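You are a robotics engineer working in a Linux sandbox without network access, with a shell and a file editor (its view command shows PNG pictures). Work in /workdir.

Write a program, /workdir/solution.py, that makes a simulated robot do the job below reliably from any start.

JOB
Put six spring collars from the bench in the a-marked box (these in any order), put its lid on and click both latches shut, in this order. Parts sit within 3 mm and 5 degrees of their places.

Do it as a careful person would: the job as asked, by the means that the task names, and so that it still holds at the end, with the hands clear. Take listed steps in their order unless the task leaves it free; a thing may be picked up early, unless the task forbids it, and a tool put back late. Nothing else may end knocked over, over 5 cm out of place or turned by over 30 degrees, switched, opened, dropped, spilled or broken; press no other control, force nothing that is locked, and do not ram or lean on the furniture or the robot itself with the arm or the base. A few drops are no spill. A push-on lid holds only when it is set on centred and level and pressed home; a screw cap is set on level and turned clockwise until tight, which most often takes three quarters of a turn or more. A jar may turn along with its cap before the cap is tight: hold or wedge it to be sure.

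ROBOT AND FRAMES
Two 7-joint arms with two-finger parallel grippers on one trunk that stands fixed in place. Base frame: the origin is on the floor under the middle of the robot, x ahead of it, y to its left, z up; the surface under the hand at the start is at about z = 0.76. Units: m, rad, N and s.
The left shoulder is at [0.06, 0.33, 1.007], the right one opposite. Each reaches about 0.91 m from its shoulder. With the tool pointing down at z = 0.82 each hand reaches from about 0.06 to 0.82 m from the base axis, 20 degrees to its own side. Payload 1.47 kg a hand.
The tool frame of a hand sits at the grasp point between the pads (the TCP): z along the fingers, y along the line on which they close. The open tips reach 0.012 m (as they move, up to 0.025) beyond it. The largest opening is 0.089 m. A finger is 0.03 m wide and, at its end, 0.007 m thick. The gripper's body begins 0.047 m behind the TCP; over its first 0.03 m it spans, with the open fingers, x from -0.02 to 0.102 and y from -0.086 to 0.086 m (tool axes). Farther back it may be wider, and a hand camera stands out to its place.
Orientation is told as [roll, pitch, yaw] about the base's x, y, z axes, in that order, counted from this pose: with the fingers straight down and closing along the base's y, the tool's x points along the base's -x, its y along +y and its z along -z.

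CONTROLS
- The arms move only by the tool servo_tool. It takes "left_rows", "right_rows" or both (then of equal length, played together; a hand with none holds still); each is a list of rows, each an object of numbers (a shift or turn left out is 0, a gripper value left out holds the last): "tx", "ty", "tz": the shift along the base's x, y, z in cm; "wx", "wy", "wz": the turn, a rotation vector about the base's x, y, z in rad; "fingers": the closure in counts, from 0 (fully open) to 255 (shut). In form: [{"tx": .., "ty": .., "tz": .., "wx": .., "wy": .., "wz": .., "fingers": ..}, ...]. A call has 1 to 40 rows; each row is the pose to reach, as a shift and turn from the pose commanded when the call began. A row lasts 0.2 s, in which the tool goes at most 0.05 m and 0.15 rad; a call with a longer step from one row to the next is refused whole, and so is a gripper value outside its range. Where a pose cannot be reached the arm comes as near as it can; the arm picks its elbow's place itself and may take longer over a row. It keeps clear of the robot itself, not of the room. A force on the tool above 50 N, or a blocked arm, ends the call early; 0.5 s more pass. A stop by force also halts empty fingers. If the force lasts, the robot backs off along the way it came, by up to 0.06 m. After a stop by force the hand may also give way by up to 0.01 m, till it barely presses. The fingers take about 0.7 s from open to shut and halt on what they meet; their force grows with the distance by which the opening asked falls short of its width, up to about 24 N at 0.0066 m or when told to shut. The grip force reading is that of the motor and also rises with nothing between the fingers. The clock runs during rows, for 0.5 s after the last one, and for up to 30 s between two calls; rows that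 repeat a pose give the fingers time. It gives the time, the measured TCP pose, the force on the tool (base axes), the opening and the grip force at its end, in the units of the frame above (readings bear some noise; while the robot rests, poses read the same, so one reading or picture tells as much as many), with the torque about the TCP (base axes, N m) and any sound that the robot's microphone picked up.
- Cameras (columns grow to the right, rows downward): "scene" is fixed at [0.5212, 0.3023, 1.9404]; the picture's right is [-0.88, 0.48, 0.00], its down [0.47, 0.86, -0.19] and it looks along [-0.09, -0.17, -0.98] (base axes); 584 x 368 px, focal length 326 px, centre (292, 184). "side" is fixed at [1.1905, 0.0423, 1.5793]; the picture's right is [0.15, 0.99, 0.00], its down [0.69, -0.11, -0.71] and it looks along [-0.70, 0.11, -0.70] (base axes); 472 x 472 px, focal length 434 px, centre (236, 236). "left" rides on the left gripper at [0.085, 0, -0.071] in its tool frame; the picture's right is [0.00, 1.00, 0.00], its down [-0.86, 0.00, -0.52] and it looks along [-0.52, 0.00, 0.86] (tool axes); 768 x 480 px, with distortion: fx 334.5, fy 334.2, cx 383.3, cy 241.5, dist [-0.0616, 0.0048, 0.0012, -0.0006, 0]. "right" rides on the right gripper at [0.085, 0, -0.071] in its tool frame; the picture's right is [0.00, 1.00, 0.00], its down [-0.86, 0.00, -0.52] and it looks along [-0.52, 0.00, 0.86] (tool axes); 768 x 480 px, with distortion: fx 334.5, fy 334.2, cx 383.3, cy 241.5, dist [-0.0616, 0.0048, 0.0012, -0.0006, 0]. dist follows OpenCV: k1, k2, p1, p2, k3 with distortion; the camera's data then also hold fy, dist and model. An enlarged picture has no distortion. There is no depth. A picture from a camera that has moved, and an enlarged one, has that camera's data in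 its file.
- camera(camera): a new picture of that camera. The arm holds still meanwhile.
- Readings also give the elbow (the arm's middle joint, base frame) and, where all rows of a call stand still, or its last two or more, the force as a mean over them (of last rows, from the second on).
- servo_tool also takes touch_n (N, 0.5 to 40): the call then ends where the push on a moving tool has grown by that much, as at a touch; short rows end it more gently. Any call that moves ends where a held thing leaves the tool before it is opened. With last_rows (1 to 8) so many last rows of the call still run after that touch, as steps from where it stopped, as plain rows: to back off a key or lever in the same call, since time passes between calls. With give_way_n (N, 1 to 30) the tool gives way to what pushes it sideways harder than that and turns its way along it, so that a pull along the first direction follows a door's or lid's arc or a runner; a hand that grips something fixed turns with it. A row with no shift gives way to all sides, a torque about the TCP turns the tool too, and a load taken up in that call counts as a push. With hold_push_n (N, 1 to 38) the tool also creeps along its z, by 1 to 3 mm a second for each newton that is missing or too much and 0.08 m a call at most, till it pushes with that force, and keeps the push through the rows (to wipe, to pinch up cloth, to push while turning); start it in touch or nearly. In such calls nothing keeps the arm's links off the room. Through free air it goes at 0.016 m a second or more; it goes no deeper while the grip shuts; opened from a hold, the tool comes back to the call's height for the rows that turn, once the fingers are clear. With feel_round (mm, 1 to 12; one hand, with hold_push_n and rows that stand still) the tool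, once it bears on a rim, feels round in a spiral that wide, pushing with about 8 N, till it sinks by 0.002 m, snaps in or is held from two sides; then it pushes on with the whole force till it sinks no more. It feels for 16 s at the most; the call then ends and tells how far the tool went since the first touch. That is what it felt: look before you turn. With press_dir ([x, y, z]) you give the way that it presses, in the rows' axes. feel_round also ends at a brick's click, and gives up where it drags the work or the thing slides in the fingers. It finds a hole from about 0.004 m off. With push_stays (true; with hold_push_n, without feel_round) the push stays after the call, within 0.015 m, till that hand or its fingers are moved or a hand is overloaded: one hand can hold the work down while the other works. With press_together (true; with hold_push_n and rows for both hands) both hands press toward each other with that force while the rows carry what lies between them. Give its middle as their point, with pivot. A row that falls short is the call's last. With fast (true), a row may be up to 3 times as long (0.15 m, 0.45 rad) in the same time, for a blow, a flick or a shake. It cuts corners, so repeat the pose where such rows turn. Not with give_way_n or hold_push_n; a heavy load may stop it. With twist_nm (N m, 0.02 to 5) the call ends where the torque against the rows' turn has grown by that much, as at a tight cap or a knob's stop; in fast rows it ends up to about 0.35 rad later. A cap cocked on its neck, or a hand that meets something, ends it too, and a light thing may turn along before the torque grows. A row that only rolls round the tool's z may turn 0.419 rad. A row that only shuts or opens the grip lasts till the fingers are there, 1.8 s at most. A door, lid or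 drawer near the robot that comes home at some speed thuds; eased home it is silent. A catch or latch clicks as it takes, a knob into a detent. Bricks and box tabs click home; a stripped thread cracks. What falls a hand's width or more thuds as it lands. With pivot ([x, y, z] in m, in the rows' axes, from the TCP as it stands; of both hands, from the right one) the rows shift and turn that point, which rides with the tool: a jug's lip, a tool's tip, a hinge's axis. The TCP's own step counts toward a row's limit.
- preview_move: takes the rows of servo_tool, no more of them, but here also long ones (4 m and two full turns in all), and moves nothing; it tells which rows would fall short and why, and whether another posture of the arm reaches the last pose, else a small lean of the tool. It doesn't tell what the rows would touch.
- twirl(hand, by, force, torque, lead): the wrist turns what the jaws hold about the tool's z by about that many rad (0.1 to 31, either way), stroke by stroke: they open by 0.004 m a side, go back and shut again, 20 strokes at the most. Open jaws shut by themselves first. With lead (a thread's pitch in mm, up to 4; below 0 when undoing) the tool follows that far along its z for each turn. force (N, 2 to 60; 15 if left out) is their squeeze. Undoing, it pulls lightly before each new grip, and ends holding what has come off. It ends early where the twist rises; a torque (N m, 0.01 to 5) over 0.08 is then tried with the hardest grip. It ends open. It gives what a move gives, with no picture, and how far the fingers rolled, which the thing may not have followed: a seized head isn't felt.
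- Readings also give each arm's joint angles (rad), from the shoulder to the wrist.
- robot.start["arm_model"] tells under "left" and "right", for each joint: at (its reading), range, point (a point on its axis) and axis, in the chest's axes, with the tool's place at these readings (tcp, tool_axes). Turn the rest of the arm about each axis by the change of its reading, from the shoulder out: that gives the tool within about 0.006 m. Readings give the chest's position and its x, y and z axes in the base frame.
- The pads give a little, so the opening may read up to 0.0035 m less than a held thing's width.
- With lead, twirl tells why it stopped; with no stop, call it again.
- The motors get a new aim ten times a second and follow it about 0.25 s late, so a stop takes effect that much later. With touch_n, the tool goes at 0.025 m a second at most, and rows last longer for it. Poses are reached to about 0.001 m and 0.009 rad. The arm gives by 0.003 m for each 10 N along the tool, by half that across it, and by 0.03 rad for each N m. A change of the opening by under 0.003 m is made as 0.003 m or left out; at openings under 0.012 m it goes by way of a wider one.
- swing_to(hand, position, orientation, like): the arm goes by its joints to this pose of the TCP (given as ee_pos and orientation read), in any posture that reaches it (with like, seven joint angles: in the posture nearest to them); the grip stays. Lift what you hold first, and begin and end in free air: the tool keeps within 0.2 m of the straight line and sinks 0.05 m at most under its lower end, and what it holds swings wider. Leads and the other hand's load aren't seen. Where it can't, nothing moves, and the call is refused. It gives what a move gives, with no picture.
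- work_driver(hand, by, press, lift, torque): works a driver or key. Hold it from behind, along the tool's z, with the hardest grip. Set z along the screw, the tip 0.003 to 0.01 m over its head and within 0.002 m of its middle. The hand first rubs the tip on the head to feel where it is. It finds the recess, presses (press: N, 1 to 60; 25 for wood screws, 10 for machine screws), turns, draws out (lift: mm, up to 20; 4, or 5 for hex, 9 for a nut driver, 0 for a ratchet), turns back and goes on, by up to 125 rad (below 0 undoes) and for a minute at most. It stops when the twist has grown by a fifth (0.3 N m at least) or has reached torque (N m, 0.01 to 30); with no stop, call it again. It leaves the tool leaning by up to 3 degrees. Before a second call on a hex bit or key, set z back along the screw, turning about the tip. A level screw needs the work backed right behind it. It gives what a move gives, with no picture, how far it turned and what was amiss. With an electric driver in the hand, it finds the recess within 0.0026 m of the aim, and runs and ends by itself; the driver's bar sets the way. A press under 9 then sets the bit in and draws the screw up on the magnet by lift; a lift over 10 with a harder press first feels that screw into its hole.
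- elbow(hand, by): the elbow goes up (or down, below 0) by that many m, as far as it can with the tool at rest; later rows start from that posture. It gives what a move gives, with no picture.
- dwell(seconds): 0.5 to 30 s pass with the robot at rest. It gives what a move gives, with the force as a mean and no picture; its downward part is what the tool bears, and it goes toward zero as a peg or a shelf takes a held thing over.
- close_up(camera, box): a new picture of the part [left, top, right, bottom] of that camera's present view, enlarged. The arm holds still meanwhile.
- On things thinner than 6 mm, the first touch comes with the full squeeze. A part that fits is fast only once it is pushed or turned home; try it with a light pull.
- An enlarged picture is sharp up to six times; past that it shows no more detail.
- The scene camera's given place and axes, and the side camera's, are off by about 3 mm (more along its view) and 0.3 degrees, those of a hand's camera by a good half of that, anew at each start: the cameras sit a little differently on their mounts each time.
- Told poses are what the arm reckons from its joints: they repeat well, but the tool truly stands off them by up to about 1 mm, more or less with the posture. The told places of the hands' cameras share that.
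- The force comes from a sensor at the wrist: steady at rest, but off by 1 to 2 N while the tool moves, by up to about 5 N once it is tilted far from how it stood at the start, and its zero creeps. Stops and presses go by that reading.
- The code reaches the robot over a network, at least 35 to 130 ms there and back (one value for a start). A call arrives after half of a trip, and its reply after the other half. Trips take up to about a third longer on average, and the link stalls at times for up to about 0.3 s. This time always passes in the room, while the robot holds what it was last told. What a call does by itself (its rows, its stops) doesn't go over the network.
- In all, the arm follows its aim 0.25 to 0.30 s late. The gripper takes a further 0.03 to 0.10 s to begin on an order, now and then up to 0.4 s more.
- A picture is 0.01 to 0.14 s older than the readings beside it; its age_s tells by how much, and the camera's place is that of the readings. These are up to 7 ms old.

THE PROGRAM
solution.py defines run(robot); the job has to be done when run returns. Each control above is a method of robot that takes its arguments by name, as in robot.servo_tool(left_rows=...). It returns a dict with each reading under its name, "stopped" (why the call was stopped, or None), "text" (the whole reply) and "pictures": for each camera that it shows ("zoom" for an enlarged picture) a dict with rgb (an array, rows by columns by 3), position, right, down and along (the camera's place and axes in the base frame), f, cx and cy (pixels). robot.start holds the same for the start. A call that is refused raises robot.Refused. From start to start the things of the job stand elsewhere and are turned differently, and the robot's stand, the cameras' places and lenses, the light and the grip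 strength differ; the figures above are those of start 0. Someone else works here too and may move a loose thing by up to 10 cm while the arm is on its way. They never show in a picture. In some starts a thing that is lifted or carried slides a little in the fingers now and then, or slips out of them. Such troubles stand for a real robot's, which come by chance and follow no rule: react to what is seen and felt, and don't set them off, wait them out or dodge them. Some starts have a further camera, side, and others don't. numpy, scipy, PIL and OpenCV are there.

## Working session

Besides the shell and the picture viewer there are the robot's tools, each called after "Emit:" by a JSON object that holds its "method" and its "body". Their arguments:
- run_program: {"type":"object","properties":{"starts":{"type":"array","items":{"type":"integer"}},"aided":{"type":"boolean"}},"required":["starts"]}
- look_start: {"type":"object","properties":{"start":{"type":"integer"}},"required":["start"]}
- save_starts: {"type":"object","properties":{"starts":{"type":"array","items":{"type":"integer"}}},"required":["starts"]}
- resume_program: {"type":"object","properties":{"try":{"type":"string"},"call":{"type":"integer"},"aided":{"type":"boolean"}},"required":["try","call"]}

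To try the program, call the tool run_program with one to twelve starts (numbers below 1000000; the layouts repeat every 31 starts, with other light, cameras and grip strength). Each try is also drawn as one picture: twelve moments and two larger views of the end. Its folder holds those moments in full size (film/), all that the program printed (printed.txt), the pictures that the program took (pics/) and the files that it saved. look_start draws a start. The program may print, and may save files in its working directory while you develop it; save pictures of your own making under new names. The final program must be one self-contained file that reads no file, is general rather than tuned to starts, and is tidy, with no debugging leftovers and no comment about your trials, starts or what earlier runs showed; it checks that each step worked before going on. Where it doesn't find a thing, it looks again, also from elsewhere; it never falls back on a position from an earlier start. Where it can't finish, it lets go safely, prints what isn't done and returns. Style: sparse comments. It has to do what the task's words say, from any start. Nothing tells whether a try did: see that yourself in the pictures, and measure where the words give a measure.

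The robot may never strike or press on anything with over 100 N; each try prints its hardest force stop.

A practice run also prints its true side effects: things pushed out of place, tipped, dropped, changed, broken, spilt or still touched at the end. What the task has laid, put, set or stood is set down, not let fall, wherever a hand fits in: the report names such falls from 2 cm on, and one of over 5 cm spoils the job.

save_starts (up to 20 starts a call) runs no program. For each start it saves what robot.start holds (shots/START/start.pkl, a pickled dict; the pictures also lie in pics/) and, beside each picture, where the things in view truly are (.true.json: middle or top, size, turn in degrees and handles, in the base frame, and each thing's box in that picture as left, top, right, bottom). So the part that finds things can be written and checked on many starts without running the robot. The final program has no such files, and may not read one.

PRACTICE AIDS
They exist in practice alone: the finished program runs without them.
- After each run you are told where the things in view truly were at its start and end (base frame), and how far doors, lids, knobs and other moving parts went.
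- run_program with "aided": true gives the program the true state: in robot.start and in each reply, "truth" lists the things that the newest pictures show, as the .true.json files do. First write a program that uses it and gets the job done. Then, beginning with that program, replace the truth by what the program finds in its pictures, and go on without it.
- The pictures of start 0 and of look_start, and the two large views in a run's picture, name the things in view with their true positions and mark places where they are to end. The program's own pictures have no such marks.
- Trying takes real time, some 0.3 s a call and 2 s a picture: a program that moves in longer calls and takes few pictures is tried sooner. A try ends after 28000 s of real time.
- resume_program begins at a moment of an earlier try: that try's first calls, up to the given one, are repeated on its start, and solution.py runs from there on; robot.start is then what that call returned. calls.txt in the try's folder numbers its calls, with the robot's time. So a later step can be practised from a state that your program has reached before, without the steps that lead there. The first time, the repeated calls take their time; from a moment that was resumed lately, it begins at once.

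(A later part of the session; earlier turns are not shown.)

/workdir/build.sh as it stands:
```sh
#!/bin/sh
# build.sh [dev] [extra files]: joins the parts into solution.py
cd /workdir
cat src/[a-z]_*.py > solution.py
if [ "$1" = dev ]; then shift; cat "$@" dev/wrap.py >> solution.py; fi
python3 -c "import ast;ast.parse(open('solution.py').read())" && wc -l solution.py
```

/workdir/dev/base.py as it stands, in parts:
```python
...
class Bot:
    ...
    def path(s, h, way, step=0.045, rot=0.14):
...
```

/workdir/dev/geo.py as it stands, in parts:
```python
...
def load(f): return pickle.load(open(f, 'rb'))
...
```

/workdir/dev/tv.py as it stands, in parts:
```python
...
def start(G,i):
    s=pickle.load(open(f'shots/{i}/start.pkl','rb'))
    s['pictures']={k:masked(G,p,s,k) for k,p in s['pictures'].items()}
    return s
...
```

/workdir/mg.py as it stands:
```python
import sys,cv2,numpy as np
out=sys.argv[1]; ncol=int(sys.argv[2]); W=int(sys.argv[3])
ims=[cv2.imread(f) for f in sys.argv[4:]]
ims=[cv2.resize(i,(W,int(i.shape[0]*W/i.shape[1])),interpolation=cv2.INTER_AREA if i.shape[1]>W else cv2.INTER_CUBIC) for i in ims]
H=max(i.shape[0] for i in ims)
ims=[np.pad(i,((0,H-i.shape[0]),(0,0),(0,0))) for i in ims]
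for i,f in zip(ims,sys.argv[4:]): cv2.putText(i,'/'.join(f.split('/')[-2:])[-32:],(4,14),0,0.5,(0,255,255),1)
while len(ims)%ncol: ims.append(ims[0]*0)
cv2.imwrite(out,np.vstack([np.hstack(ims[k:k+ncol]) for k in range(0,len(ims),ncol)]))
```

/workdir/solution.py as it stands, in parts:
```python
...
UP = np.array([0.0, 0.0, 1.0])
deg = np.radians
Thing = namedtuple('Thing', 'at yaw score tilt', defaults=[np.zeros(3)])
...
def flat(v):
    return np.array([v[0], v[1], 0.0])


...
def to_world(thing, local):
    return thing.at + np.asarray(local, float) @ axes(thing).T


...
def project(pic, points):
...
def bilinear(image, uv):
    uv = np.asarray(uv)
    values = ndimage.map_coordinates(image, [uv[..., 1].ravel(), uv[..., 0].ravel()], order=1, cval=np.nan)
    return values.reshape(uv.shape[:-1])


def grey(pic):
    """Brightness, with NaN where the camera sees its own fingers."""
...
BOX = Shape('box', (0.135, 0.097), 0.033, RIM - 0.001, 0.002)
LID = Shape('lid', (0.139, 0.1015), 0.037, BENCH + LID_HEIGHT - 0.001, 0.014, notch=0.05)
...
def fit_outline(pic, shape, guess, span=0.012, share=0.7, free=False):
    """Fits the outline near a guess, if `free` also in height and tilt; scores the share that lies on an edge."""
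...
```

```bash
cd /workdir; cat src/g_collars.py src/h_lid.py src/z_run.py; cat dev/resume.py dev/r_lid.py dev/wrap.py
```

```text
    # -------- collars

    def others(self, collar):
        return [other for other in self.room.collars if other is not collar]

    def fits_at(self, arm, collar, grasp, others):
        """Whether the hand can come down on the collar, there, with this grasp."""
        pose = coil_pose(collar, grasp)
        above = shifted(pose, HOVER * UP)
        if not (arm.reaches(pose) and arm.reaches(above, 0.003)):
            return False
        body = hand_body(COIL_GAP)
        points = pose.p + body @ pose.R.T
        return (self.room.clearance(arm, [pose, above], body, BENCH - 0.01) > 0.008
                and self.room.collar_distance(points, others) > 0.005
                and cKDTree(to_world(collar, HANDLES.reshape(-1, 3))).query(points)[0].min() > 0.006)

    def seat(self, end):
        """Where a stack stands: coils at opposite ends and sides, so that the handles nest."""
        box = self.room.box
        frame = Thing(box.at, box.yaw + np.pi * end, 1)
        return Thing(to_world(frame, [-0.076, -0.02, 0]), frame.yaw + deg(2), 1)

    def has_way(self, arm, collar, grasp, goal):
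        pose = coil_pose(collar, grasp)
        body = hand_body(0.01, in_tool(pose, to_world(collar, COLLAR_BODY)))
        return next(self.room.routes(arm, shifted(pose, HOVER * UP), goal, body), None) is not None

    def packing_plan(self, arm, collar, others):
        ends = [end for end in (0, 1) if self.stacks[end] < COUNT / 2 and self.stacks[end] <= self.stacks[1 - end] + 1]
        for end, twist in itertools.product(sorted(ends, key=self.stacks.__getitem__), deg([0, 11, -11])):
            grasp = Grasp(twist, PACK_LEAN, -1)
            inside = coil_pose(self.seat(end), grasp)
            over = at_height(inside, OVER_BOX)
            if (arm.reaches(over, 0.008) and arm.reaches(inside) and self.fits_at(arm, collar, grasp, others)
                    and self.has_way(arm, collar, grasp, over)):
                return grasp, end
        return None

    def staging_spots(self, others):
        """Free places within the patch where the collars lay, from which a hand can pack."""
        low, high = np.min(self.places, axis=0), np.max(self.places, axis=0)
        grid = [np.array([x, y, 0]) for x in np.arange(low[0], high[0], 0.03) for y in np.arange(low[1], high[1] + 0.03, 0.03)]
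        for at in sorted(grid, key=lambda at: np.linalg.norm(at - self.left.shoulder)):
            for yaw in deg([0, -45, 45, -90]):
                spot = Thing(at, yaw, 1)
                wires = to_world(spot, COLLAR_BODY)
                if (self.room.collar_distance(wires, others) > 0.028 and self.room.distance(wires).min() > 0.05
                        and any(arm.reaches(coil_pose(spot, Grasp(0, PACK_LEAN, -1)), 0.03)
                                and self.packing_plan(arm, spot, others) for arm in (self.left, self.right))):
                    yield spot

    def relay_plan(self, arm, collar, others, spots):
        outward = bearing(collar.at - arm.shoulder)
        for lean, swing, side in itertools.product(deg([0, 15, 25, 33, 40, 46, 52]),
                                                   deg([0, 15, -15, 30, -30, 60, -60, 90, -90]), (-1, 1)):
            grasp = Grasp(outward + swing - collar.yaw, lean, side)
            if self.fits_at(arm, collar, grasp, others):
                for spot in spots:
                    if (self.fits_at(arm, spot, grasp, others)
                            and self.has_way(arm, collar, grasp, shifted(coil_pose(spot, grasp), HOVER * UP))):
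                        return grasp, spot
        return None

    def choose(self):
        """The next thing to do with a collar: pack it, or bring it to where it can be packed."""
        arms = sorted((self.left, self.right), key=lambda arm: arm is not self.working)
        collars = sorted(self.room.collars, key=lambda collar: np.linalg.norm(collar.at - self.left.shoulder))
        for arm, last_resort in [(arm, False) for arm in arms] + [(arm, True) for arm in arms]:
            for collar in collars:
                plan = self.packing_plan(arm, collar, self.others(collar))
                if plan:
                    return self.pack, arm, collar, *plan
            if arm is self.right or last_resort:
                spots = list(itertools.islice(self.staging_spots(collars), 60 if last_resort else 8))
                for collar in collars:
                    if not self.packing_plan(self.left, collar, self.others(collar)):
                        plan = self.relay_plan(arm, collar, self.others(collar), spots)
                        if plan:
                            return self.relay, arm, collar, *plan
        self.must_search = True
        raise Hitch('no collar is within reach')

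    def peek_pose(self, arm, collar, grasp):
        """Near the grasp, but with the whole collar in view ahead of the fingers."""
        hover = shifted(coil_pose(collar, grasp), HOVER * UP)
        if grasp.lean == PACK_LEAN:
            return hover
        eye, slant = hover.p + hover.R @ CAMERA + 0.02 * UP, grasp.lean - CAMERA_TILT + deg(12)
        sighted = flat(eye) + unit(collar.yaw + grasp.twist) * np.tan(slant) * (eye[2] - RING_TOP)
        peek = arm.pulled_in(shifted(hover, to_world(collar, [0.03, 0, 0.02]) - sighted))
        return peek if self.room.clearance(arm, [peek], hand_body(COIL_GAP)) > 0.015 else hover

    def pick_collar(self, arm, collar, grasp):
        """Takes the collar up; gives how it hangs in the hand, or None if it has to be planned for anew."""
        self.use(arm)
        self.go(arm, self.peek_pose(arm, collar, grasp), COIL_GAP)
        self.room.collars = self.others(collar)
        seen = self.notice_collars(arm.picture(), collar.at, (0.15, 0.15), 0.0008)
        near = min(seen, key=lambda other: apart(other, collar), default=None)
        if near is None or apart(near, collar) > 0.03:
            self.must_search = True
            raise Hitch('a collar is no longer where it was')
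        if apart(near, collar) > 0.008 or abs(wrap(near.yaw - collar.yaw)) > deg(6):
            return None
        pose = coil_pose(near, grasp)
        arm.follow(between(arm.pose, arm.pulled_in(shifted(pose, 0.04 * UP), 0.002)) + [shifted(pose, 0.028 * UP)] * 2)
        if arm.touch(pose, 3, 0.004) and arm.pose.p[2] > pose.p[2] + 0.004:
            raise Hitch('the fingers came down on something')
        arm.grip(0)
        if not 0.006 < arm.gap < 0.018:
            arm.grip(COIL_GAP)
            raise Hitch('the fingers did not close on the coil')
        self.room.collars = self.others(near)
        pose = arm.pose
        arm.load = Load('collar', in_tool(pose, to_world(near, COLLAR_BODY)), 0.002, pose)
        arm.move(shifted(pose, HOVER * UP), 0.016)
        return self.held_collar(arm, near, pose)

    def held_collar(self, arm, collar, pose):
        """The collar's place and turn relative to the hand's heading."""
        pic, lift = arm.picture(), (arm.pose.p[2] - pose.p[2]) * UP
        pic.update(position=pic['position'] - lift, fingers=[piece - lift for piece in pic['fingers']])
        for seen in find_collars(pic, collar.at, (0.12, 0.12), 0.0008, least=0.4):
            if apart(seen, collar) < 0.012 and abs(wrap(seen.yaw - collar.yaw)) < deg(20):
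                collar = seen
        hand = Thing(flat(arm.pose.p), heading_and_lean(arm.pose.R)[0], 1)
        return Thing(to_local(hand, collar.at), wrap(collar.yaw - hand.yaw), 1)

    def placing_pose(self, arm, held, grasp, spot):
        heading = spot.yaw - held.yaw
        return Pose(spot.at - turn(UP * heading) @ held.at + arm.load.home.p[2] * UP, attitude(heading, grasp.lean))

    def release_collar(self, arm):
        arm.load = None
        arm.grip(arm.gap + 0.012)
        arm.move(shifted(arm.pose, 0.03 * UP), 0.01)
        self.rise(arm)

    def relay(self, arm, collar, grasp, spot):
        held = self.pick_collar(arm, collar, grasp)
        if held is not None:
            pose = self.placing_pose(arm, held, grasp, spot)
            self.go(arm, shifted(pose, HOVER * UP))
            arm.follow(between(arm.pose, shifted(pose, 0.008 * UP))
                       + between(shifted(pose, 0.008 * UP), shifted(pose, -0.004 * UP), 0.002), touch_n=2.5)
            self.release_collar(arm)
            self.room.collars.append(spot)

    def come_over_box(self, arm, held, grasp, end):
        """Brings the collar over its stack, making sure that the box is still there."""
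        for _ in range(3):
            pose = self.placing_pose(arm, held, grasp, self.seat(end))
            self.go(arm, at_height(pose, OVER_BOX))
            fit = fit_outline(arm.picture(), BOX, self.room.box, share=0.3)
            if fit.score > 0.5 and apart(fit, self.room.box) < 0.007 and abs(wrap(fit.yaw - self.room.box.yaw, np.pi)) < deg(2):
                return pose
            self.measure_box(arm)
        raise Hitch('the box is not where it should be')

    def pack(self, arm, collar, grasp, end):
        held = self.pick_collar(arm, collar, grasp)
        if held is None:
            return
        pose = self.come_over_box(arm, held, grasp, end)
        near, lowest = shifted(pose, (self.stack_tops[end] + 0.012) * UP), shifted(pose, -0.003 * UP)
        arm.move(at_height(pose, OVER_BOX - 0.005))
        arm.follow(between(arm.pose, near) + between(near, lowest, 0.002), touch_n=2.5)
        level = arm.pose.p[2] - pose.p[2]
        if level > self.stack_tops[end] + 0.04:
            raise Hitch('something is in the way in the box')
        self.release_collar(arm)
        self.stacks[end] += 1
        self.stack_tops[end] = level + 0.023

    def next_collar(self):
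        if self.must_search or not self.room.collars:
            self.search_collars()
            if not self.room.collars:
                raise Hitch('no more collars were found')
        if len(self.places) < len(self.room.collars):
            self.places = [collar.at for collar in self.room.collars]
        action, arm, *plan = self.choose()
        try:
            action(arm, *plan)
        except Hitch:
            self.must_search = True
            raise

    def pack_collars(self):
        for _ in range(10 * COUNT):
            if self.wanted() == 0:
                return
            self.attempt(self.next_collar, 4)
        raise Unfinished

    # -------- lid

    def search_fallen_lid(self, arm):
        """Looks for the lid on top of the box, or leaning against it."""
        box = self.room.box
        side = bearing((arm.pose.p if self.lid_home is None else self.lid_home.at) - box.at)
        pic = self.look_down(arm, box.at + 0.1 * unit(side), 1.27)
        rests = [Thing(box.at + 0.17 * UP, 0, 0), Thing(box.at + 0.2 * unit(side), 0, 0)]
        for swing, tilt in itertools.product(deg([0, 35, -35, 70, -70]), deg([45, 25, 62])):
            out = unit(side + swing)
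            rests.append(Thing(box.at + 0.17 * out + 0.125 * np.sin(tilt) * UP, 0, 0, np.cross(UP, out) * tilt))
        fits = []
        for rest in rests:
            fits.append(find_outline(pic, LID, rest, (0.1, 0.1), free=True))
            if fits[-1].score > 0.85:
                break
        return best(fits) if best(fits).score > 0.6 else None

    def strap_poses(self, lid):
        return [Pose(lid.at + LID.top * UP + OVER_STRAP * axes(lid)[:, 2], axes(lid) @ attitude(heading))
                for heading in (0, np.pi)]

    def seated_lid(self):
        return self.room.box._replace(at=self.room.box.at + (LID_SEAT - BENCH) * UP)

    def lid_plan(self, arm, lid, goal):
        """The hand's poses on the strap where the lid lies and at its goal, with the least roll of the wrist."""
        pairs = [pair for pair in zip(self.strap_poses(lid), self.strap_poses(alike(goal, lid)))
                 if arm.reaches(pair[0], 0.002)]
        if not pairs:
            raise Hitch('the lid is out of reach')
        return min(pairs, key=lambda pair: max(abs(arm.posture(pose)[1]) for pose in pair))

    def pick_lid(self, arm, lid, strap, home):
        """Pinches the strap in its finger wells; the first pinch centres it, so that the second goes deep."""
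        back = -strap.R[:, 2]
        self.go(arm, arm.pulled_in(shifted(strap, 0.04 * back), 0.002), STRAP_GAP)
        for aside in (0, 0.002, -0.002):
            aim = shifted(strap, aside * strap.R[:, 1])
            arm.follow([shifted(aim, 0.012 * back)] * 2, STRAP_GAP)
            if not arm.touch(shifted(aim, -0.008 * back), 2, 0.0015):
                break
            for _ in range(2):
                arm.grip(STRAP_GAP)
                arm.press(10)
                arm.grip(0)
                if not 0.0255 < arm.gap < 0.029:
                    break
            else:
                edge = to_world(lid._replace(at=lid.at + LID.top * UP), LID.points[::3] - 0.026 * UP)
                arm.load = Load('lid', in_tool(strap, edge), 0.018, home)
                return
            arm.move(shifted(arm.pose, 0.012 * back))
        raise Hitch('the fingers did not close on the strap')

    def carry_lid(self, arm, seat):
        """Straight up, round, and across without a pause: the thin strap gives little hold."""
        start, over = arm.pose, at_height(seat, 1.0)
        away = unit(bearing(start.p - self.room.box.at))
        raised = at_height(start, over.p[2])
        if start.p[2] < RIM:
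            for _ in range(8):
                if self.room.box_distance(at_height(raised, 0.95).p + arm.load.points @ start.R.T).min() < 0.01:
                    raised = shifted(raised, 0.01 * away)
        way = [at_height(raised, start.p[2] + 0.02), raised, raised, Pose(raised.p, seat.R), over]
        poses = [pose for a, b in zip([start] + way, way) for pose in between(a, b, 0.045)]
        arm.follow([arm.pulled_in(pose, 0.002) for pose in poses] + [over])

    def put_lid_on(self):
        arm = self.left
        self.use(arm)
        lid = self.lid = self.measure(arm, LID, self.lid, both_ways=True)
        leaning, on_bench = np.linalg.norm(lid.tilt) > deg(12), lid.at[2] < 0.03
        if on_bench and not leaning:
            self.lid_home = Thing(flat(lid.at), lid.yaw, 1)
            self.measure_box(arm, both_ways=True)
        strap, home = self.lid_plan(arm, lid, self.lid_home)
        if not leaning:
            strap, seat = self.lid_plan(arm, lid, self.seated_lid())
            home = min(self.strap_poses(self.lid_home), key=lambda pose: abs(arm.posture(pose)[1]))
        self.lid = None
        self.pick_lid(arm, lid, strap, home)
        if leaning:
            arm.move(shifted(arm.pose, -0.06 * strap.R[:, 2]))
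            raise Hitch('the lid has to lie flat first')
        self.carry_lid(arm, seat)
        felt = arm.touch(shifted(seat, -0.008 * UP), 3, 0.003)
        print('lid level', 1000 * (arm.pose.p - seat.p), arm.read('contact_force'), arm.read('ft_torque'))
        if felt:
            arm.press(10)
        print('lid level pressed', 1000 * (arm.pose.p - seat.p), arm.read('contact_force'), arm.read('ft_torque'))
        if not felt or abs(arm.pose.p[2] - seat.p[2] + PRESSED_IN) > 0.003:
            raise Hitch('the lid did not drop into its seat')
        arm.load = None
        arm.grip(0.033)
        self.room.box_top = LID_SEAT + LID_HEIGHT
        self.rise(arm)
        lid = self.lid = self.measure(arm, LID, self.seated_lid())
        print('lid on box', 1000 * to_local(self.seated_lid(), lid.at), np.degrees(wrap(lid.yaw - self.room.box.yaw, np.pi)), np.degrees(lid.tilt), lid.score)
        if apart(lid, self.seated_lid()) > 0.008 or np.linalg.norm(lid.tilt) > deg(1.5):
            raise Hitch('the lid does not lie level on the box')


def run(robot):
    job = Job(robot)
    try:
        job.attempt(job.survey, 3)
        job.pack_collars()
        job.attempt(job.put_lid_on, 3)
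    except Unfinished:
        print('Not done')


def resumed_job(robot):
    st = robot.start
    st['arm_model'] = {'left': {'point': [[0.06, 0.33, 0]]}, 'right': {'point': [[0.06, -0.33, 0]]}}
    pics = {}
    for cam in ('scene', 'side', 'left', 'right'):
        try: pics[cam] = robot.camera(camera=cam)['pictures'][cam]
        except robot.Refused: pass
    st['pictures'] = pics
    job = Job(robot)
    job.stacks = [3, 3]
    return job
def run(robot):
    job = resumed_job(robot)
    job.room.box = job.best_outline(job.first_pics, BOX)
    if job.room.box is None:
        for arm in (job.left, job.right):
            if arm.pose.p[2] < 1.05:
                arm.move(at_height(arm.pose, 1.05)); job.park(arm)
        job.room.box = job.best_outline(job.fixed_pictures(), BOX)
    job.lid = job.best_outline(job.first_pics, LID)
    try:
        job.attempt(job.put_lid_on, 4)
    except Unfinished:
        print('Not done')


# ================= development log (not part of the final program)
import pickle as _pickle, time as _time, traceback as _tb, sys as _sys
np.set_printoptions(precision=4, suppress=True, linewidth=200)
_run = run
class _Spy:
    def __init__(s, robot):
        s._r = robot; s.start = robot.start; s.Refused = robot.Refused; s.n = 0; s.state = {k: v for k, v in robot.start.items() if k != 'pictures'}
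        s.seen = s._things(robot.start); s.log = open('log.txt', 'w'); s.cpu = _time.process_time()
        s.say('start', s.seen)
    def say(s, *a): print(*a, file=s.log, flush=True)
    def _things(s, rep):
        out = []
        for t in rep.get('truth') or []:
            if 'centre' not in t: continue
            n = t['name']
            if n == 'spring collar': out.append(('C', *t['centre'], t['yaw'], t['tilt']))
            elif n == 'A-marked box': out.append(('BOX', *t['centre'], t['yaw'], t['tilt']))
            elif n == 'A-marked box lid': out.append(('LID', *t['centre'], t['yaw'], t['tilt']))
            elif 'box' in n and 'latch' in n: out.append((n.split()[-2], t['now']))
        return out
    def __getattr__(s, name):
        def call(**kw):
            cpu = _time.process_time() - s.cpu
            who = '<'.join(f.name for f in _tb.extract_stack()[-2:0:-1] if f.filename == _tb.extract_stack()[-1].filename and f.name not in ('servo', 'follow', 'attempt', 'run', 'move', '<listcomp>', 'next_collar', 'pack_collars'))
            s.n += 1
            try: rep = getattr(s._r, name)(**kw)
            except s.Refused as e:
                s.say(s.n, who, name, 'REFUSED', e); raise
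            s.state.update({k: v for k, v in rep.items() if k != 'pictures'})
            h = 'left' if 'left_rows' in kw or 'left' in (kw.get('camera'), kw.get('hand')) else 'right'
            extra = [l for l in rep['text'].split('\n') if l and not l.startswith(('left_', 'right_', 'chest', 'time', 'stopped', 'left joints', 'right joints'))]
            st = s.state
            if name == 'preview_move':
                if 'fall short' in rep['text']: s.say(s.n, who, 'PREVIEW', rep['text'][:260])
            elif name in ('camera', 'close_up'):
                pic = list(rep['pictures'].values())[0]
                _pickle.dump(dict(pic={k: v for k, v in pic.items() if k != 'rgb'}, cam=kw['camera'], state=dict(st), who=who), open(f'v{s.n:03d}.pkl', 'wb'))
                cv2.imwrite(f'v{s.n:03d}.png', pic['rgb'][:, :, ::-1])
                s.say(s.n, '%.1f' % st['time'], who, kw['camera'])
            else:
                s.say(s.n, '%.1f' % st['time'], who, h[0], len(kw.get(h + '_rows', [])), st[h + '_ee_pos'], 'F', st[h + '_contact_force'], 'gap', st[h + '_finger_gap'],
                      'q', ' '.join('%.1f' % q for q in st[h + '_joint angles']), 'ez %.2f' % st[h + '_elbow'][2], ('TOUCH' if 'changed by as much as was asked' in rep['stopped'] else 'STOP ' + rep['stopped'][:300]) if rep.get('stopped') else '', extra or '', 'cpu %.1f' % cpu if cpu > 1 else '')
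            if rep.get('truth') is not None:
                now = s._things(rep); new = [t for t in now if not any(t[0] == u[0] and np.allclose(t[1:4], u[1:4], atol=0.0015) and np.allclose(t[4:], u[4:], atol=1.5) for u in s.seen)]
                if new: s.say('      truth', *new)
                s.seen = (new + s.seen)[:40] if not any(t[0] != 'C' for t in new) else new + [u for u in s.seen if u[0] == 'C' or u[0] not in [t[0] for t in new]]
            s.cpu = _time.process_time()
            return rep
        return call
def run(robot):
    spy = _Spy(robot)
    class Tee:
        def write(s, x): spy.log.write(x if x == '\n' else ' ## ' + x); out.write(x)
        def flush(s): out.flush()
    out = _sys.stdout; _sys.stdout = Tee()
    try: _run(spy)
    finally: _sys.stdout = out
```

```bash
cd /workdir; ls runs | tail -30; ls runs/019_start2 | head -50; cat dev/geo.py | head -60
```

```text
005_start8
006_start8
007_start8
008_start8
009_start8
010_start8
011_start0
011_start2
012_start1
012_start13
012_start2
012_start5
013_start2
014_start2
015_start2
016_start0
016_start13
016_start2
016_start5
017_start2
017_start3
017_start33
017_start4
017_start64
018_start2
018_start3
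019_start2
020_start0
020_start13
020_start2
calls.txt
film
film.png
log.txt
pics
printed.txt
solution.py
v001.pkl
v001.png
v002.pkl
v002.png
v003.pkl
v003.png
v004.pkl
v004.png
v007.pkl
v007.png
v011.pkl
v011.png
v014.pkl
v014.png
v018.pkl
v018.png
v030.pkl
v030.png
v031.pkl
v031.png
v034.pkl
v034.png
v037.pkl
v037.png
v041.pkl
v041.png
v056.pkl
v056.png
v057.pkl
v057.png
v063.pkl
v063.png
v064.pkl
v064.png
v067.pkl
v067.png
v070.pkl
v070.png
v074.pkl
v074.png
v081.pkl
v081.png
v082.pkl
import numpy as np, cv2, pickle
def project(pic, P):
    d = np.asarray(P, float) - pic['position']
    z = d @ pic['along']; x = d @ pic['right'] / z; y = d @ pic['down'] / z
    if pic.get('dist') is not None:
        k1, k2, p1, p2, k3 = pic['dist']; r = x * x + y * y
        g = 1 + r * (k1 + r * (k2 + r * k3))
        x, y = x * g + 2 * p1 * x * y + p2 * (r + 2 * x * x), y * g + p1 * (r + 2 * y * y) + 2 * p2 * x * y
    return np.stack([pic['f'] * x + pic['cx'], pic.get('fy', pic['f']) * y + pic['cy']], -1)
def ortho(pic, c, yaw, z, half, res, grid=True):
    a = np.arange(-half[0], half[0], res); b = np.arange(half[1], -half[1], -res)
    A, B = np.meshgrid(a, b)
    P = np.stack([c[0] + A * np.cos(yaw) - B * np.sin(yaw), c[1] + A * np.sin(yaw) + B * np.cos(yaw), A * 0 + z], -1)
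    uv = (project(pic, P) - 0.5).astype(np.float32)
    im = cv2.remap(pic['rgb'][:, :, ::-1].copy(), uv[..., 0], uv[..., 1], cv2.INTER_CUBIC)
    if grid:
        for v in range(-30, 31):
            x = int(round((v * .01 + half[0]) / res)); y = int(round((half[1] - v * .01) / res))
            L = 14 if v % 5 == 0 else 7
            x0, y0 = int(half[0] / res), int(half[1] / res)
            cv2.line(im, (x, y0 - L), (x, y0 + L), (0, 255, 255), 1); cv2.line(im, (x0 - L, y), (x0 + L, y), (0, 255, 255), 1)
    return im
def load(f): return pickle.load(open(f, 'rb'))
def plane(pic, o, U, V, ra, rb, res, grid=0.01):
    a = np.arange(ra[0], ra[1], res); b = np.arange(rb[1], rb[0], -res)
    A, B = np.meshgrid(a, b)
    P = np.array(o) + A[..., None] * np.array(U) + B[..., None] * np.array(V)
    uv = (project(pic, P) - 0.5).astype(np.float32)
    im = cv2.remap(pic['rgb'][:, :, ::-1].copy(), uv[..., 0], uv[..., 1], cv2.INTER_CUBIC)
    im = (255 * (im / 255.) ** 0.6).astype(np.uint8)
    ov = im.copy()
    for v in range(-40, 41):
        x = int(round((v * grid - ra[0]) / res)); y = int(round((rb[1] - v * grid) / res))
        col = (0, 0, 255) if v == 0 else (0, 255, 255) if v % 5 == 0 else (0, 160, 0)
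        cv2.line(ov, (x, 0), (x, im.shape[0]), col, 1); cv2.line(ov, (0, y), (im.shape[1], y), col, 1)
    return cv2.addWeighted(im, .65, ov, .35, 0)
```

View /workdir/start0/pics/000_side.png

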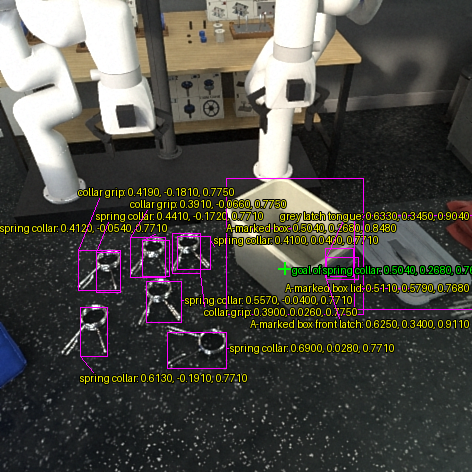

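```bash
cd /workdir; grep -n " left$" runs/019_start2/log.txt | head -30; python3 mg.py /tmp/m.png 2 700 runs/019_start2/v007.png runs/019_start2/v014.png runs/019_start2/v034.png runs/019_start2/v041.png
```

```text
5:3 287.6 resumed_job left
8:7 296.9 picture<look_down<measure<put_lid_on left
11:11 304.1 picture<look_down<measure<put_lid_on left
13:14 308.0 picture<look_down<measure<measure_box<put_lid_on left
16:18 315.1 picture<look_down<measure<measure_box<put_lid_on left
32:34 341.2 picture<look_down<search_fallen_lid<search_outline<measure<put_lid_on left
34:37 344.2 picture<look_down<measure<put_lid_on left
37:41 351.2 picture<look_down<measure<put_lid_on left
65:67 390.7 picture<look_down<search_fallen_lid<search_outline<measure<put_lid_on left
67:70 394.3 picture<look_down<measure<put_lid_on left
70:74 401.2 picture<look_down<measure<put_lid_on left
80:85 419.4 picture<look_down<measure<put_lid_on left
83:89 426.3 picture<look_down<measure<put_lid_on left
85:92 430.1 picture<look_down<measure<measure_box<put_lid_on left
88:96 437.2 picture<look_down<measure<measure_box<put_lid_on left
```

View /tmp/m.png

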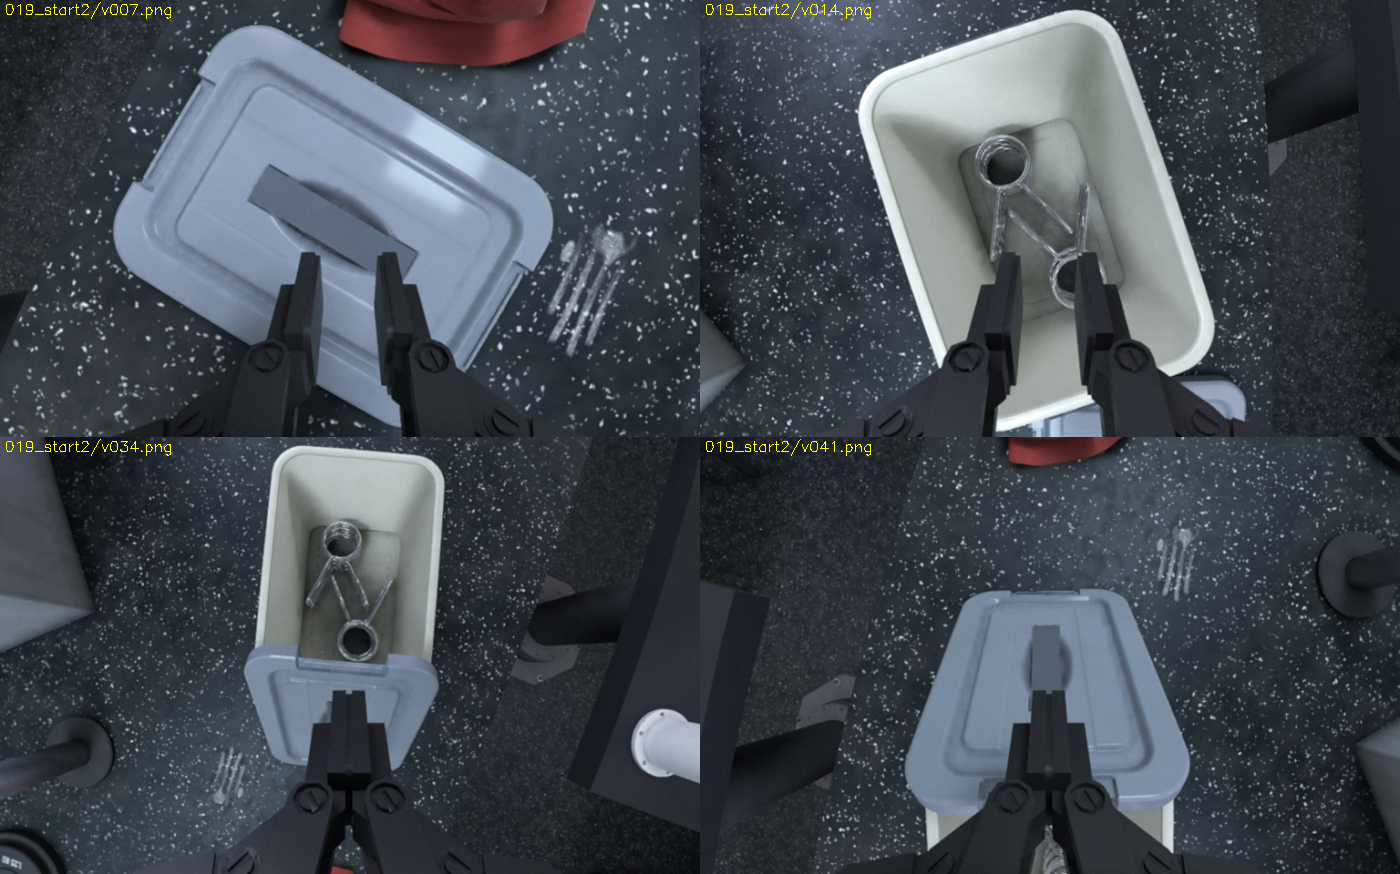

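```bash
cd /workdir; ./build.sh; cat dev/tv.py | head -50; cat > dev/t_tint.py <<'E'
import sys, pickle, json, glob; sys.path.insert(0,'/workdir')
from solution import *
import solution as S
def tint(pic, shape, fit):
    pts = to_world(fit._replace(at=fit.at + shape.top*UP), shape.points - 0.005*shape.normals)
    uv = project(pic, pts)
    ok = np.isfinite(bilinear(grey(pic), uv))
    if ok.sum() < 20: return None
    r, b = (bilinear(pic['rgb'][:,:,k].astype(np.float32), uv[ok]) for k in (0,2))
    return np.median(np.log((b+5)/(r+5))), np.median(r+b)/2
res = {}
for s in range(40):
    st = pickle.load(open(f'shots/{s}/start.pkl','rb'))
    for cam, pic in st['pictures'].items():
        pic = dict(pic)
        tr = json.load(open(glob.glob(f'shots/{s}/pics/*_{cam}.true.json')[0]))
        tr = tr if isinstance(tr, list) else tr.get('things', tr)
        for t in tr:
            if t['name'] in ('A-marked box','A-marked box lid') and 'centre' in t:
                shape = LID if 'lid' in t['name'] else BOX
                f = fit_outline(pic, shape, Thing(flat(t['centre']), deg(t['yaw']), 1))
                if f.score < 0.6:
                    f = fit_outline(pic, shape, Thing(flat(t['centre']), deg(t['yaw']+90), 1))
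                if f.score > 0.6:
                    v = tint(pic, shape, f)
                    if v: res.setdefault((shape.name, cam), []).append(v)
for k, v in sorted(res.items()):
    v = np.array(v); print(k, len(v), np.round(np.percentile(v[:,0],[0,10,50,90,100]),2), np.round(np.percentile(v[:,1],[0,50,100])))
E
python3 dev/t_tint.py
```

```text
1150 solution.py
import pickle, json, glob, sys, os, time
sys.path.insert(0,'dev')
def code(*parts):
    g={}
    exec(compile(''.join(open(f).read() for f in parts),'src','exec'),g); return g
def truth(i):
    T={}
    for f in glob.glob(f'shots/{i}/pics/*.true.json'):
        for t in json.load(open(f))['things']:
            if 'centre' in t: T[(t['name'],tuple(t['centre']))]=t
    return list(T.values())
import numpy as np
def ring_of(t):
    a=np.radians(t['yaw']); c,s=np.cos(a),np.sin(a)
    return np.array([t['centre'][0]-0.0345*c+0.006*s, t['centre'][1]-0.0345*s-0.006*c,0]),a
def ring_of(t):
    a=np.radians(t['yaw']); c,s=np.cos(a),np.sin(a)
    return np.array([t['centre'][0]-0.033*c+0.008*s, t['centre'][1]-0.033*s-0.008*c,0]),a
ALL=['src/a_head.py','src/b_vision.py','src/c_outline.py','src/d_arm.py']
def masked(G,pic,state,cam):
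    if cam not in('left','right'): return pic
    a=G['Arm'].__new__(G['Arm']); a.readings=state; a.side=cam
    return a.with_fingers(pic)
def start(G,i):
    s=pickle.load(open(f'shots/{i}/start.pkl','rb'))
    s['pictures']={k:masked(G,p,s,k) for k,p in s['pictures'].items()}
    return s
def shot(G,f):
    import cv2
    d=pickle.load(open(f,'rb')); pic=dict(d['pic']); pic['rgb']=cv2.imread(f[:-3]+'png')[:,:,::-1].copy()
    return masked(G,pic,d['state'],d['cam']),d
def src(): return code(*sorted(glob.glob('src/[a-z]_*.py')))
('box', 'left') 40 [-0.17 -0.11 -0.01  0.05  0.15] [161. 215. 255.]
('box', 'right') 33 [-0.1  -0.07 -0.    0.05  0.15] [166. 214. 255.]
('box', 'scene') 40 [-0.31 -0.09 -0.01  0.04  0.08] [181. 221. 254.]
('box', 'side') 40 [-0.14 -0.1  -0.03  0.07  0.11] [164. 209. 244.]
('lid', 'left') 24 [0.01 0.03 0.18 0.26 0.29] [113. 153. 215.]
('lid', 'scene') 39 [-0.19  0.08  0.16  0.25  0.3 ] [120. 159. 236.]
('lid', 'side') 21 [0.07 0.1  0.14 0.25 0.31] [101. 142. 169.]
```

```bash
cd /workdir; python3 - <<'E'
import json,glob
f=glob.glob('shots/0/pics/*_side.true.json')[0]
for t in json.load(open(f))['things']:
    if 'collar' not in t['name']: print(t)
E
cat runs/020_start13/printed.txt | tail -30; cat dev/r_x4.py
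```

```text
{'name': 'A-marked box', 'top': [0.504, 0.268, 0.763], 'size': [0.217, 0.142], 'yaw': -149.0}
{'name': 'A-marked box', 'centre': [0.504, 0.268, 0.848], 'size': [0.283, 0.196, 0.177], 'yaw': -149.0, 'tilt': 0, 'foot_top_z': [0.76, 0.937], 'box': [226, 178, 363, 314]}
{'name': 'A-marked box lid', 'centre': [0.511, 0.579, 0.768], 'size': [0.278, 0.203, 0.016], 'yaw': -166.0, 'tilt': 0, 'foot_top_z': [0.76, 0.776], 'box': [354, 215, 472, 309]}
{'name': 'A-marked box rear latch', 'centre': [0.384, 0.195, 0.911], 'handles': [[0.385, 0.196, 0.901]], 'moves': 'turns', 'axis': [0.52, -0.86, 0.0], 'pivot': [0.386, 0.196, 0.922], 'now': 165.0, 'shut_open': [0.0, 165.0]}
{'name': 'grey latch tongue', 'centre': [0.376, 0.19, 0.904], 'moves': 'turns', 'axis': [0.52, -0.86, 0.0], 'pivot': [0.38, 0.193, 0.902], 'now': 0.0, 'shut_open': [0.0, 20.0]}
{'name': 'A-marked box front latch', 'centre': [0.625, 0.34, 0.911], 'handles': [[0.624, 0.34, 0.901]], 'moves': 'turns', 'axis': [-0.52, 0.86, 0.0], 'pivot': [0.623, 0.339, 0.922], 'now': 165.0, 'shut_open': [0.0, 165.0], 'box': [325, 248, 353, 276]}
{'name': 'grey latch tongue', 'centre': [0.633, 0.345, 0.904], 'moves': 'turns', 'axis': [-0.52, 0.86, 0.0], 'pivot': [0.628, 0.342, 0.902], 'now': 0.0, 'shut_open': [0.0, 20.0], 'box': [326, 257, 358, 279]}
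[33] re sl al up sp re sl al up sp re sl al up sp re sl al up sp re sl al up sp
{'rest': (0, 39), 'slow': (0, 24), 'along': (0, 40), 'up': (0, 40), 'spin': (0, 35)}
def true_lid(job, arm):
    rep = job.robot.camera(camera='left')
    t = [t for t in rep['truth'] if t['name'].endswith('box lid')][0]
    return Thing(flat(t['centre']), deg(t['yaw']), 1), t
def run(robot):
    job = Job(robot); arm = job.left
    job.room.box = job.best_outline(job.first_pics, BOX)
    job.use(arm)
    home = job.best_outline(job.first_pics, LID)
    job.look_down(arm, home.at, 1.0)
    home = true_lid(job, arm)[0]
    base = job.lid_plan(arm, home, home)[0]
    base = shifted(base, 0.035 * UP + [0, -0.01, 0])
    X, Y = base.R[:, 0], base.R[:, 1]
    def cyc(*ds, step): 
        pts = [shifted(base, d) for d in ds] + [base]
        one = [p for a, b in zip([base] + pts, pts) for p in between(a, b, step)]
        return (one * 40)[:len(one) * (36 // len(one))]
    spin = [Pose(base.p, turn(UP * a) @ base.R) for a in (0.13, 0.26, 0.13, 0, -0.13, -0.26, -0.13, 0)] * 4
    modes = dict(rest=[base] * 36, slow=cyc(0.045 * X, -0.045 * X, step=0.01), along=cyc(0.045 * X, -0.045 * X, step=0.0451),
                 up=cyc(0.09 * UP, step=0.0451), spin=spin)
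    count = {k: [0, 0.0] for k in modes}; out = []
    for rnd in range(5):
        for name, poses in modes.items():
            try:
                if arm.load is None:
                    if arm.pose.p[2] < 0.83: arm.move(at_height(arm.pose, 0.84))
                    lid = true_lid(job, arm)[0]
                    strap = job.lid_plan(arm, lid, lid)[0]
                    job.pick_lid(arm, lid, strap, strap)
                    arm.move(at_height(arm.pose, base.p[2]), 0.02); arm.move(base, 0.02)
                    out.append('[%.0f]' % (1000 * (arm.pose.p[2] - true_lid(job, arm)[1]['centre'][2])))
            except Hitch as e:
                out.append('pickfail:' + str(e)[4:12]); continue
            t0 = arm.readings['time']
            try: arm.follow(poses); out.append(name[:2])
            except Slipped: count[name][0] += 1; out.append(name.upper() + '!%.1f' % (arm.readings['time'] - t0))
            except Hitch: out.append('held')
            count[name][1] += arm.readings['time'] - t0
    print(' '.join(out)); print({k: (v[0], round(v[1])) for k, v in count.items()})
```

```bash
cd /workdir; ls runs/020_start13 runs/020_start13/film; cat runs/020_start13/log.txt | cut -c1-220 | tail -32; cat dev/t_slide.py | head -30
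```

```text
runs/020_start13:
calls.txt
film
film.png
log.txt
pics
printed.txt
solution.py
v005.pkl
v005.png
v006.pkl
v006.png
v007.pkl
v007.png
v020.pkl
v020.png

runs/020_start13/film:
00_0s.png
01_12s.png
02_23s.png
03_50s.png
04_65s.png
05_78s.png
06_95s.png
07_110s.png
08_131s.png
09_158s.png
10_186s.png
11_209s.png
      truth ('LID', 0.593, 0.351, 0.802, 2.0, 0)
25 65.1  l 32 [0.5914, 0.3494, 0.8305] F [0.0, 0.1, -1.0] gap 0.0269 q 0.6 0.5 -0.7 1.9 0.4 0.9 -0.3 ez 1.25   
      truth ('LID', 0.591, 0.349, 0.8, 2.0, 0)
26 72.9  l 36 [0.5922, 0.3495, 0.8301] F [0.0, 0.2, -1.1] gap 0.0269 q 0.6 0.5 -0.7 2.0 0.4 0.8 -0.3 ez 1.25   
27 78.1  l 19 [0.5923, 0.3503, 0.8309] F [0.0, 0.1, -0.9] gap 0.0269 q 0.6 0.5 -0.7 1.9 0.4 0.9 -0.3 ez 1.25   
28 86.7  l 36 [0.5927, 0.3505, 0.8304] F [0.0, 0.0, -1.2] gap 0.0269 q 0.6 0.5 -0.8 1.9 0.5 0.9 -0.3 ez 1.25   
      truth ('LID', 0.594, 0.35, 0.804, 3.0, 1)
29 95.3  l 36 [0.591, 0.3491, 0.8297] F [-0.2, 0.2, -1.1] gap 0.0269 q 0.7 0.5 -0.8 2.0 0.5 0.9 -0.3 ez 1.25   
30 102.3  l 32 [0.5924, 0.3499, 0.8308] F [0.2, -0.1, -0.9] gap 0.0269 q 0.7 0.5 -0.8 1.9 0.5 0.9 -0.3 ez 1.24   
      truth ('LID', 0.596, 0.35, 0.804, 2.0, 1)
31 110.1  l 36 [0.5924, 0.3498, 0.8305] F [0.0, 0.1, -1.0] gap 0.0269 q 0.7 0.5 -0.8 1.9 0.5 0.9 -0.3 ez 1.24   
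32 115.3  l 19 [0.5915, 0.3503, 0.8309] F [0.1, 0.0, -1.1] gap 0.0269 q 0.7 0.5 -0.8 2.0 0.5 0.9 -0.3 ez 1.25   
33 123.3  l 36 [0.5917, 0.351, 0.8304] F [0.1, 0.0, -1.0] gap 0.0269 q 0.7 0.5 -0.8 1.9 0.5 0.9 -0.3 ez 1.24   
      truth ('LID', 0.598, 0.351, 0.805, 2.0, 1)
34 131.2  l 36 [0.5918, 0.35, 0.8311] F [0.2, 0.2, -1.1] gap 0.0269 q 0.7 0.5 -0.8 1.9 0.5 0.9 -0.3 ez 1.24   
35 138.2  l 32 [0.5923, 0.3499, 0.8296] F [0.3, 0.2, -1.1] gap 0.0269 q 0.7 0.5 -0.8 1.9 0.5 0.9 -0.3 ez 1.24   
      truth ('LID', 0.6, 0.35, 0.805, 2.0, 1)
36 146.1  l 36 [0.5922, 0.3498, 0.8311] F [0.1, 0.1, -1.1] gap 0.0269 q 0.7 0.5 -0.8 1.9 0.5 0.9 -0.3 ez 1.24   
37 150.5  l 19 [0.5915, 0.35, 0.8296] F [0.2, 0.2, -1.1] gap 0.0269 q 0.7 0.5 -0.8 1.9 0.5 0.9 -0.3 ez 1.24   
38 158.4  l 36 [0.5921, 0.3499, 0.8309] F [-0.1, 0.2, -1.1] gap 0.0269 q 0.7 0.5 -0.8 1.9 0.5 0.9 -0.3 ez 1.24   
      truth ('LID', 0.602, 0.351, 0.806, 2.0, 2)
39 166.4  l 36 [0.592, 0.35, 0.8306] F [0.1, 0.2, -1.1] gap 0.0269 q 0.7 0.5 -0.8 1.9 0.5 0.9 -0.3 ez 1.24   
40 173.4  l 32 [0.5925, 0.3496, 0.8309] F [0.0, 0.3, -0.9] gap 0.0269 q 0.7 0.5 -0.8 1.9 0.5 0.9 -0.3 ez 1.24   
      truth ('LID', 0.604, 0.35, 0.805, 2.0, 1)
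41 181.2  l 36 [0.5919, 0.3504, 0.8305] F [0.0, 0.3, -1.0] gap 0.0269 q 0.7 0.5 -0.8 1.9 0.5 0.9 -0.4 ez 1.24   
42 185.7  l 19 [0.5916, 0.3501, 0.8301] F [-0.1, 0.3, -0.8] gap 0.0269 q 0.7 0.5 -0.8 1.9 0.5 0.9 -0.4 ez 1.24   
43 193.6  l 36 [0.5922, 0.3495, 0.8308] F [0.0, 0.2, -0.9] gap 0.0269 q 0.7 0.5 -0.9 1.9 0.5 0.9 -0.4 ez 1.24   
      truth ('LID', 0.606, 0.351, 0.805, 2.0, 2)
44 201.6  l 36 [0.5914, 0.3505, 0.8307] F [-0.1, 0.1, -1.0] gap 0.0269 q 0.7 0.6 -0.9 1.9 0.5 0.9 -0.4 ez 1.24   
45 208.6  l 32 [0.5928, 0.3496, 0.8303] F [0.0, 0.5, -1.0] gap 0.0269 q 0.7 0.6 -0.9 1.9 0.5 0.9 -0.4 ez 1.24   
 ## [33] re sl al up sp re sl al up sp re sl al up sp re sl al up sp re sl al up sp
 ## {'rest': (0, 39), 'slow': (0, 24), 'along': (0, 40), 'up': (0, 40), 'spin': (0, 35)}
import sys, glob, pickle, numpy as np
from scipy.spatial.transform import Rotation
np.set_printoptions(precision=1, suppress=True)
for run in sys.argv[1:]:
    print(run); line=''
    for f in sorted(glob.glob(run+'/v*.pkl')):
        d=pickle.load(open(f,'rb'))
        if not any(w in d['who'] for w in ('held_collar','come_over_box')): continue
        st=d['state']; h=d['cam']
        if h not in ('left','right'): continue
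        p=np.array(st[h+'_ee_pos']); R=Rotation.from_euler('xyz',st[h+'_orientation']).as_matrix()@np.diag([-1,1,-1])
        cs=[t for t in st['truth'] if t['name']=='spring collar' and t['centre'][2]>0.79 and np.linalg.norm(np.array(t['centre'])-p)<0.08]
        for t in cs[:1]:
            if 'held' in d['who']: print(line); line=''
            line+=' %s %s tilt %s |'%(f[-8:-4],1000*(np.array(t['centre'])-p)@R,t['tilt'])
    print(line)
```

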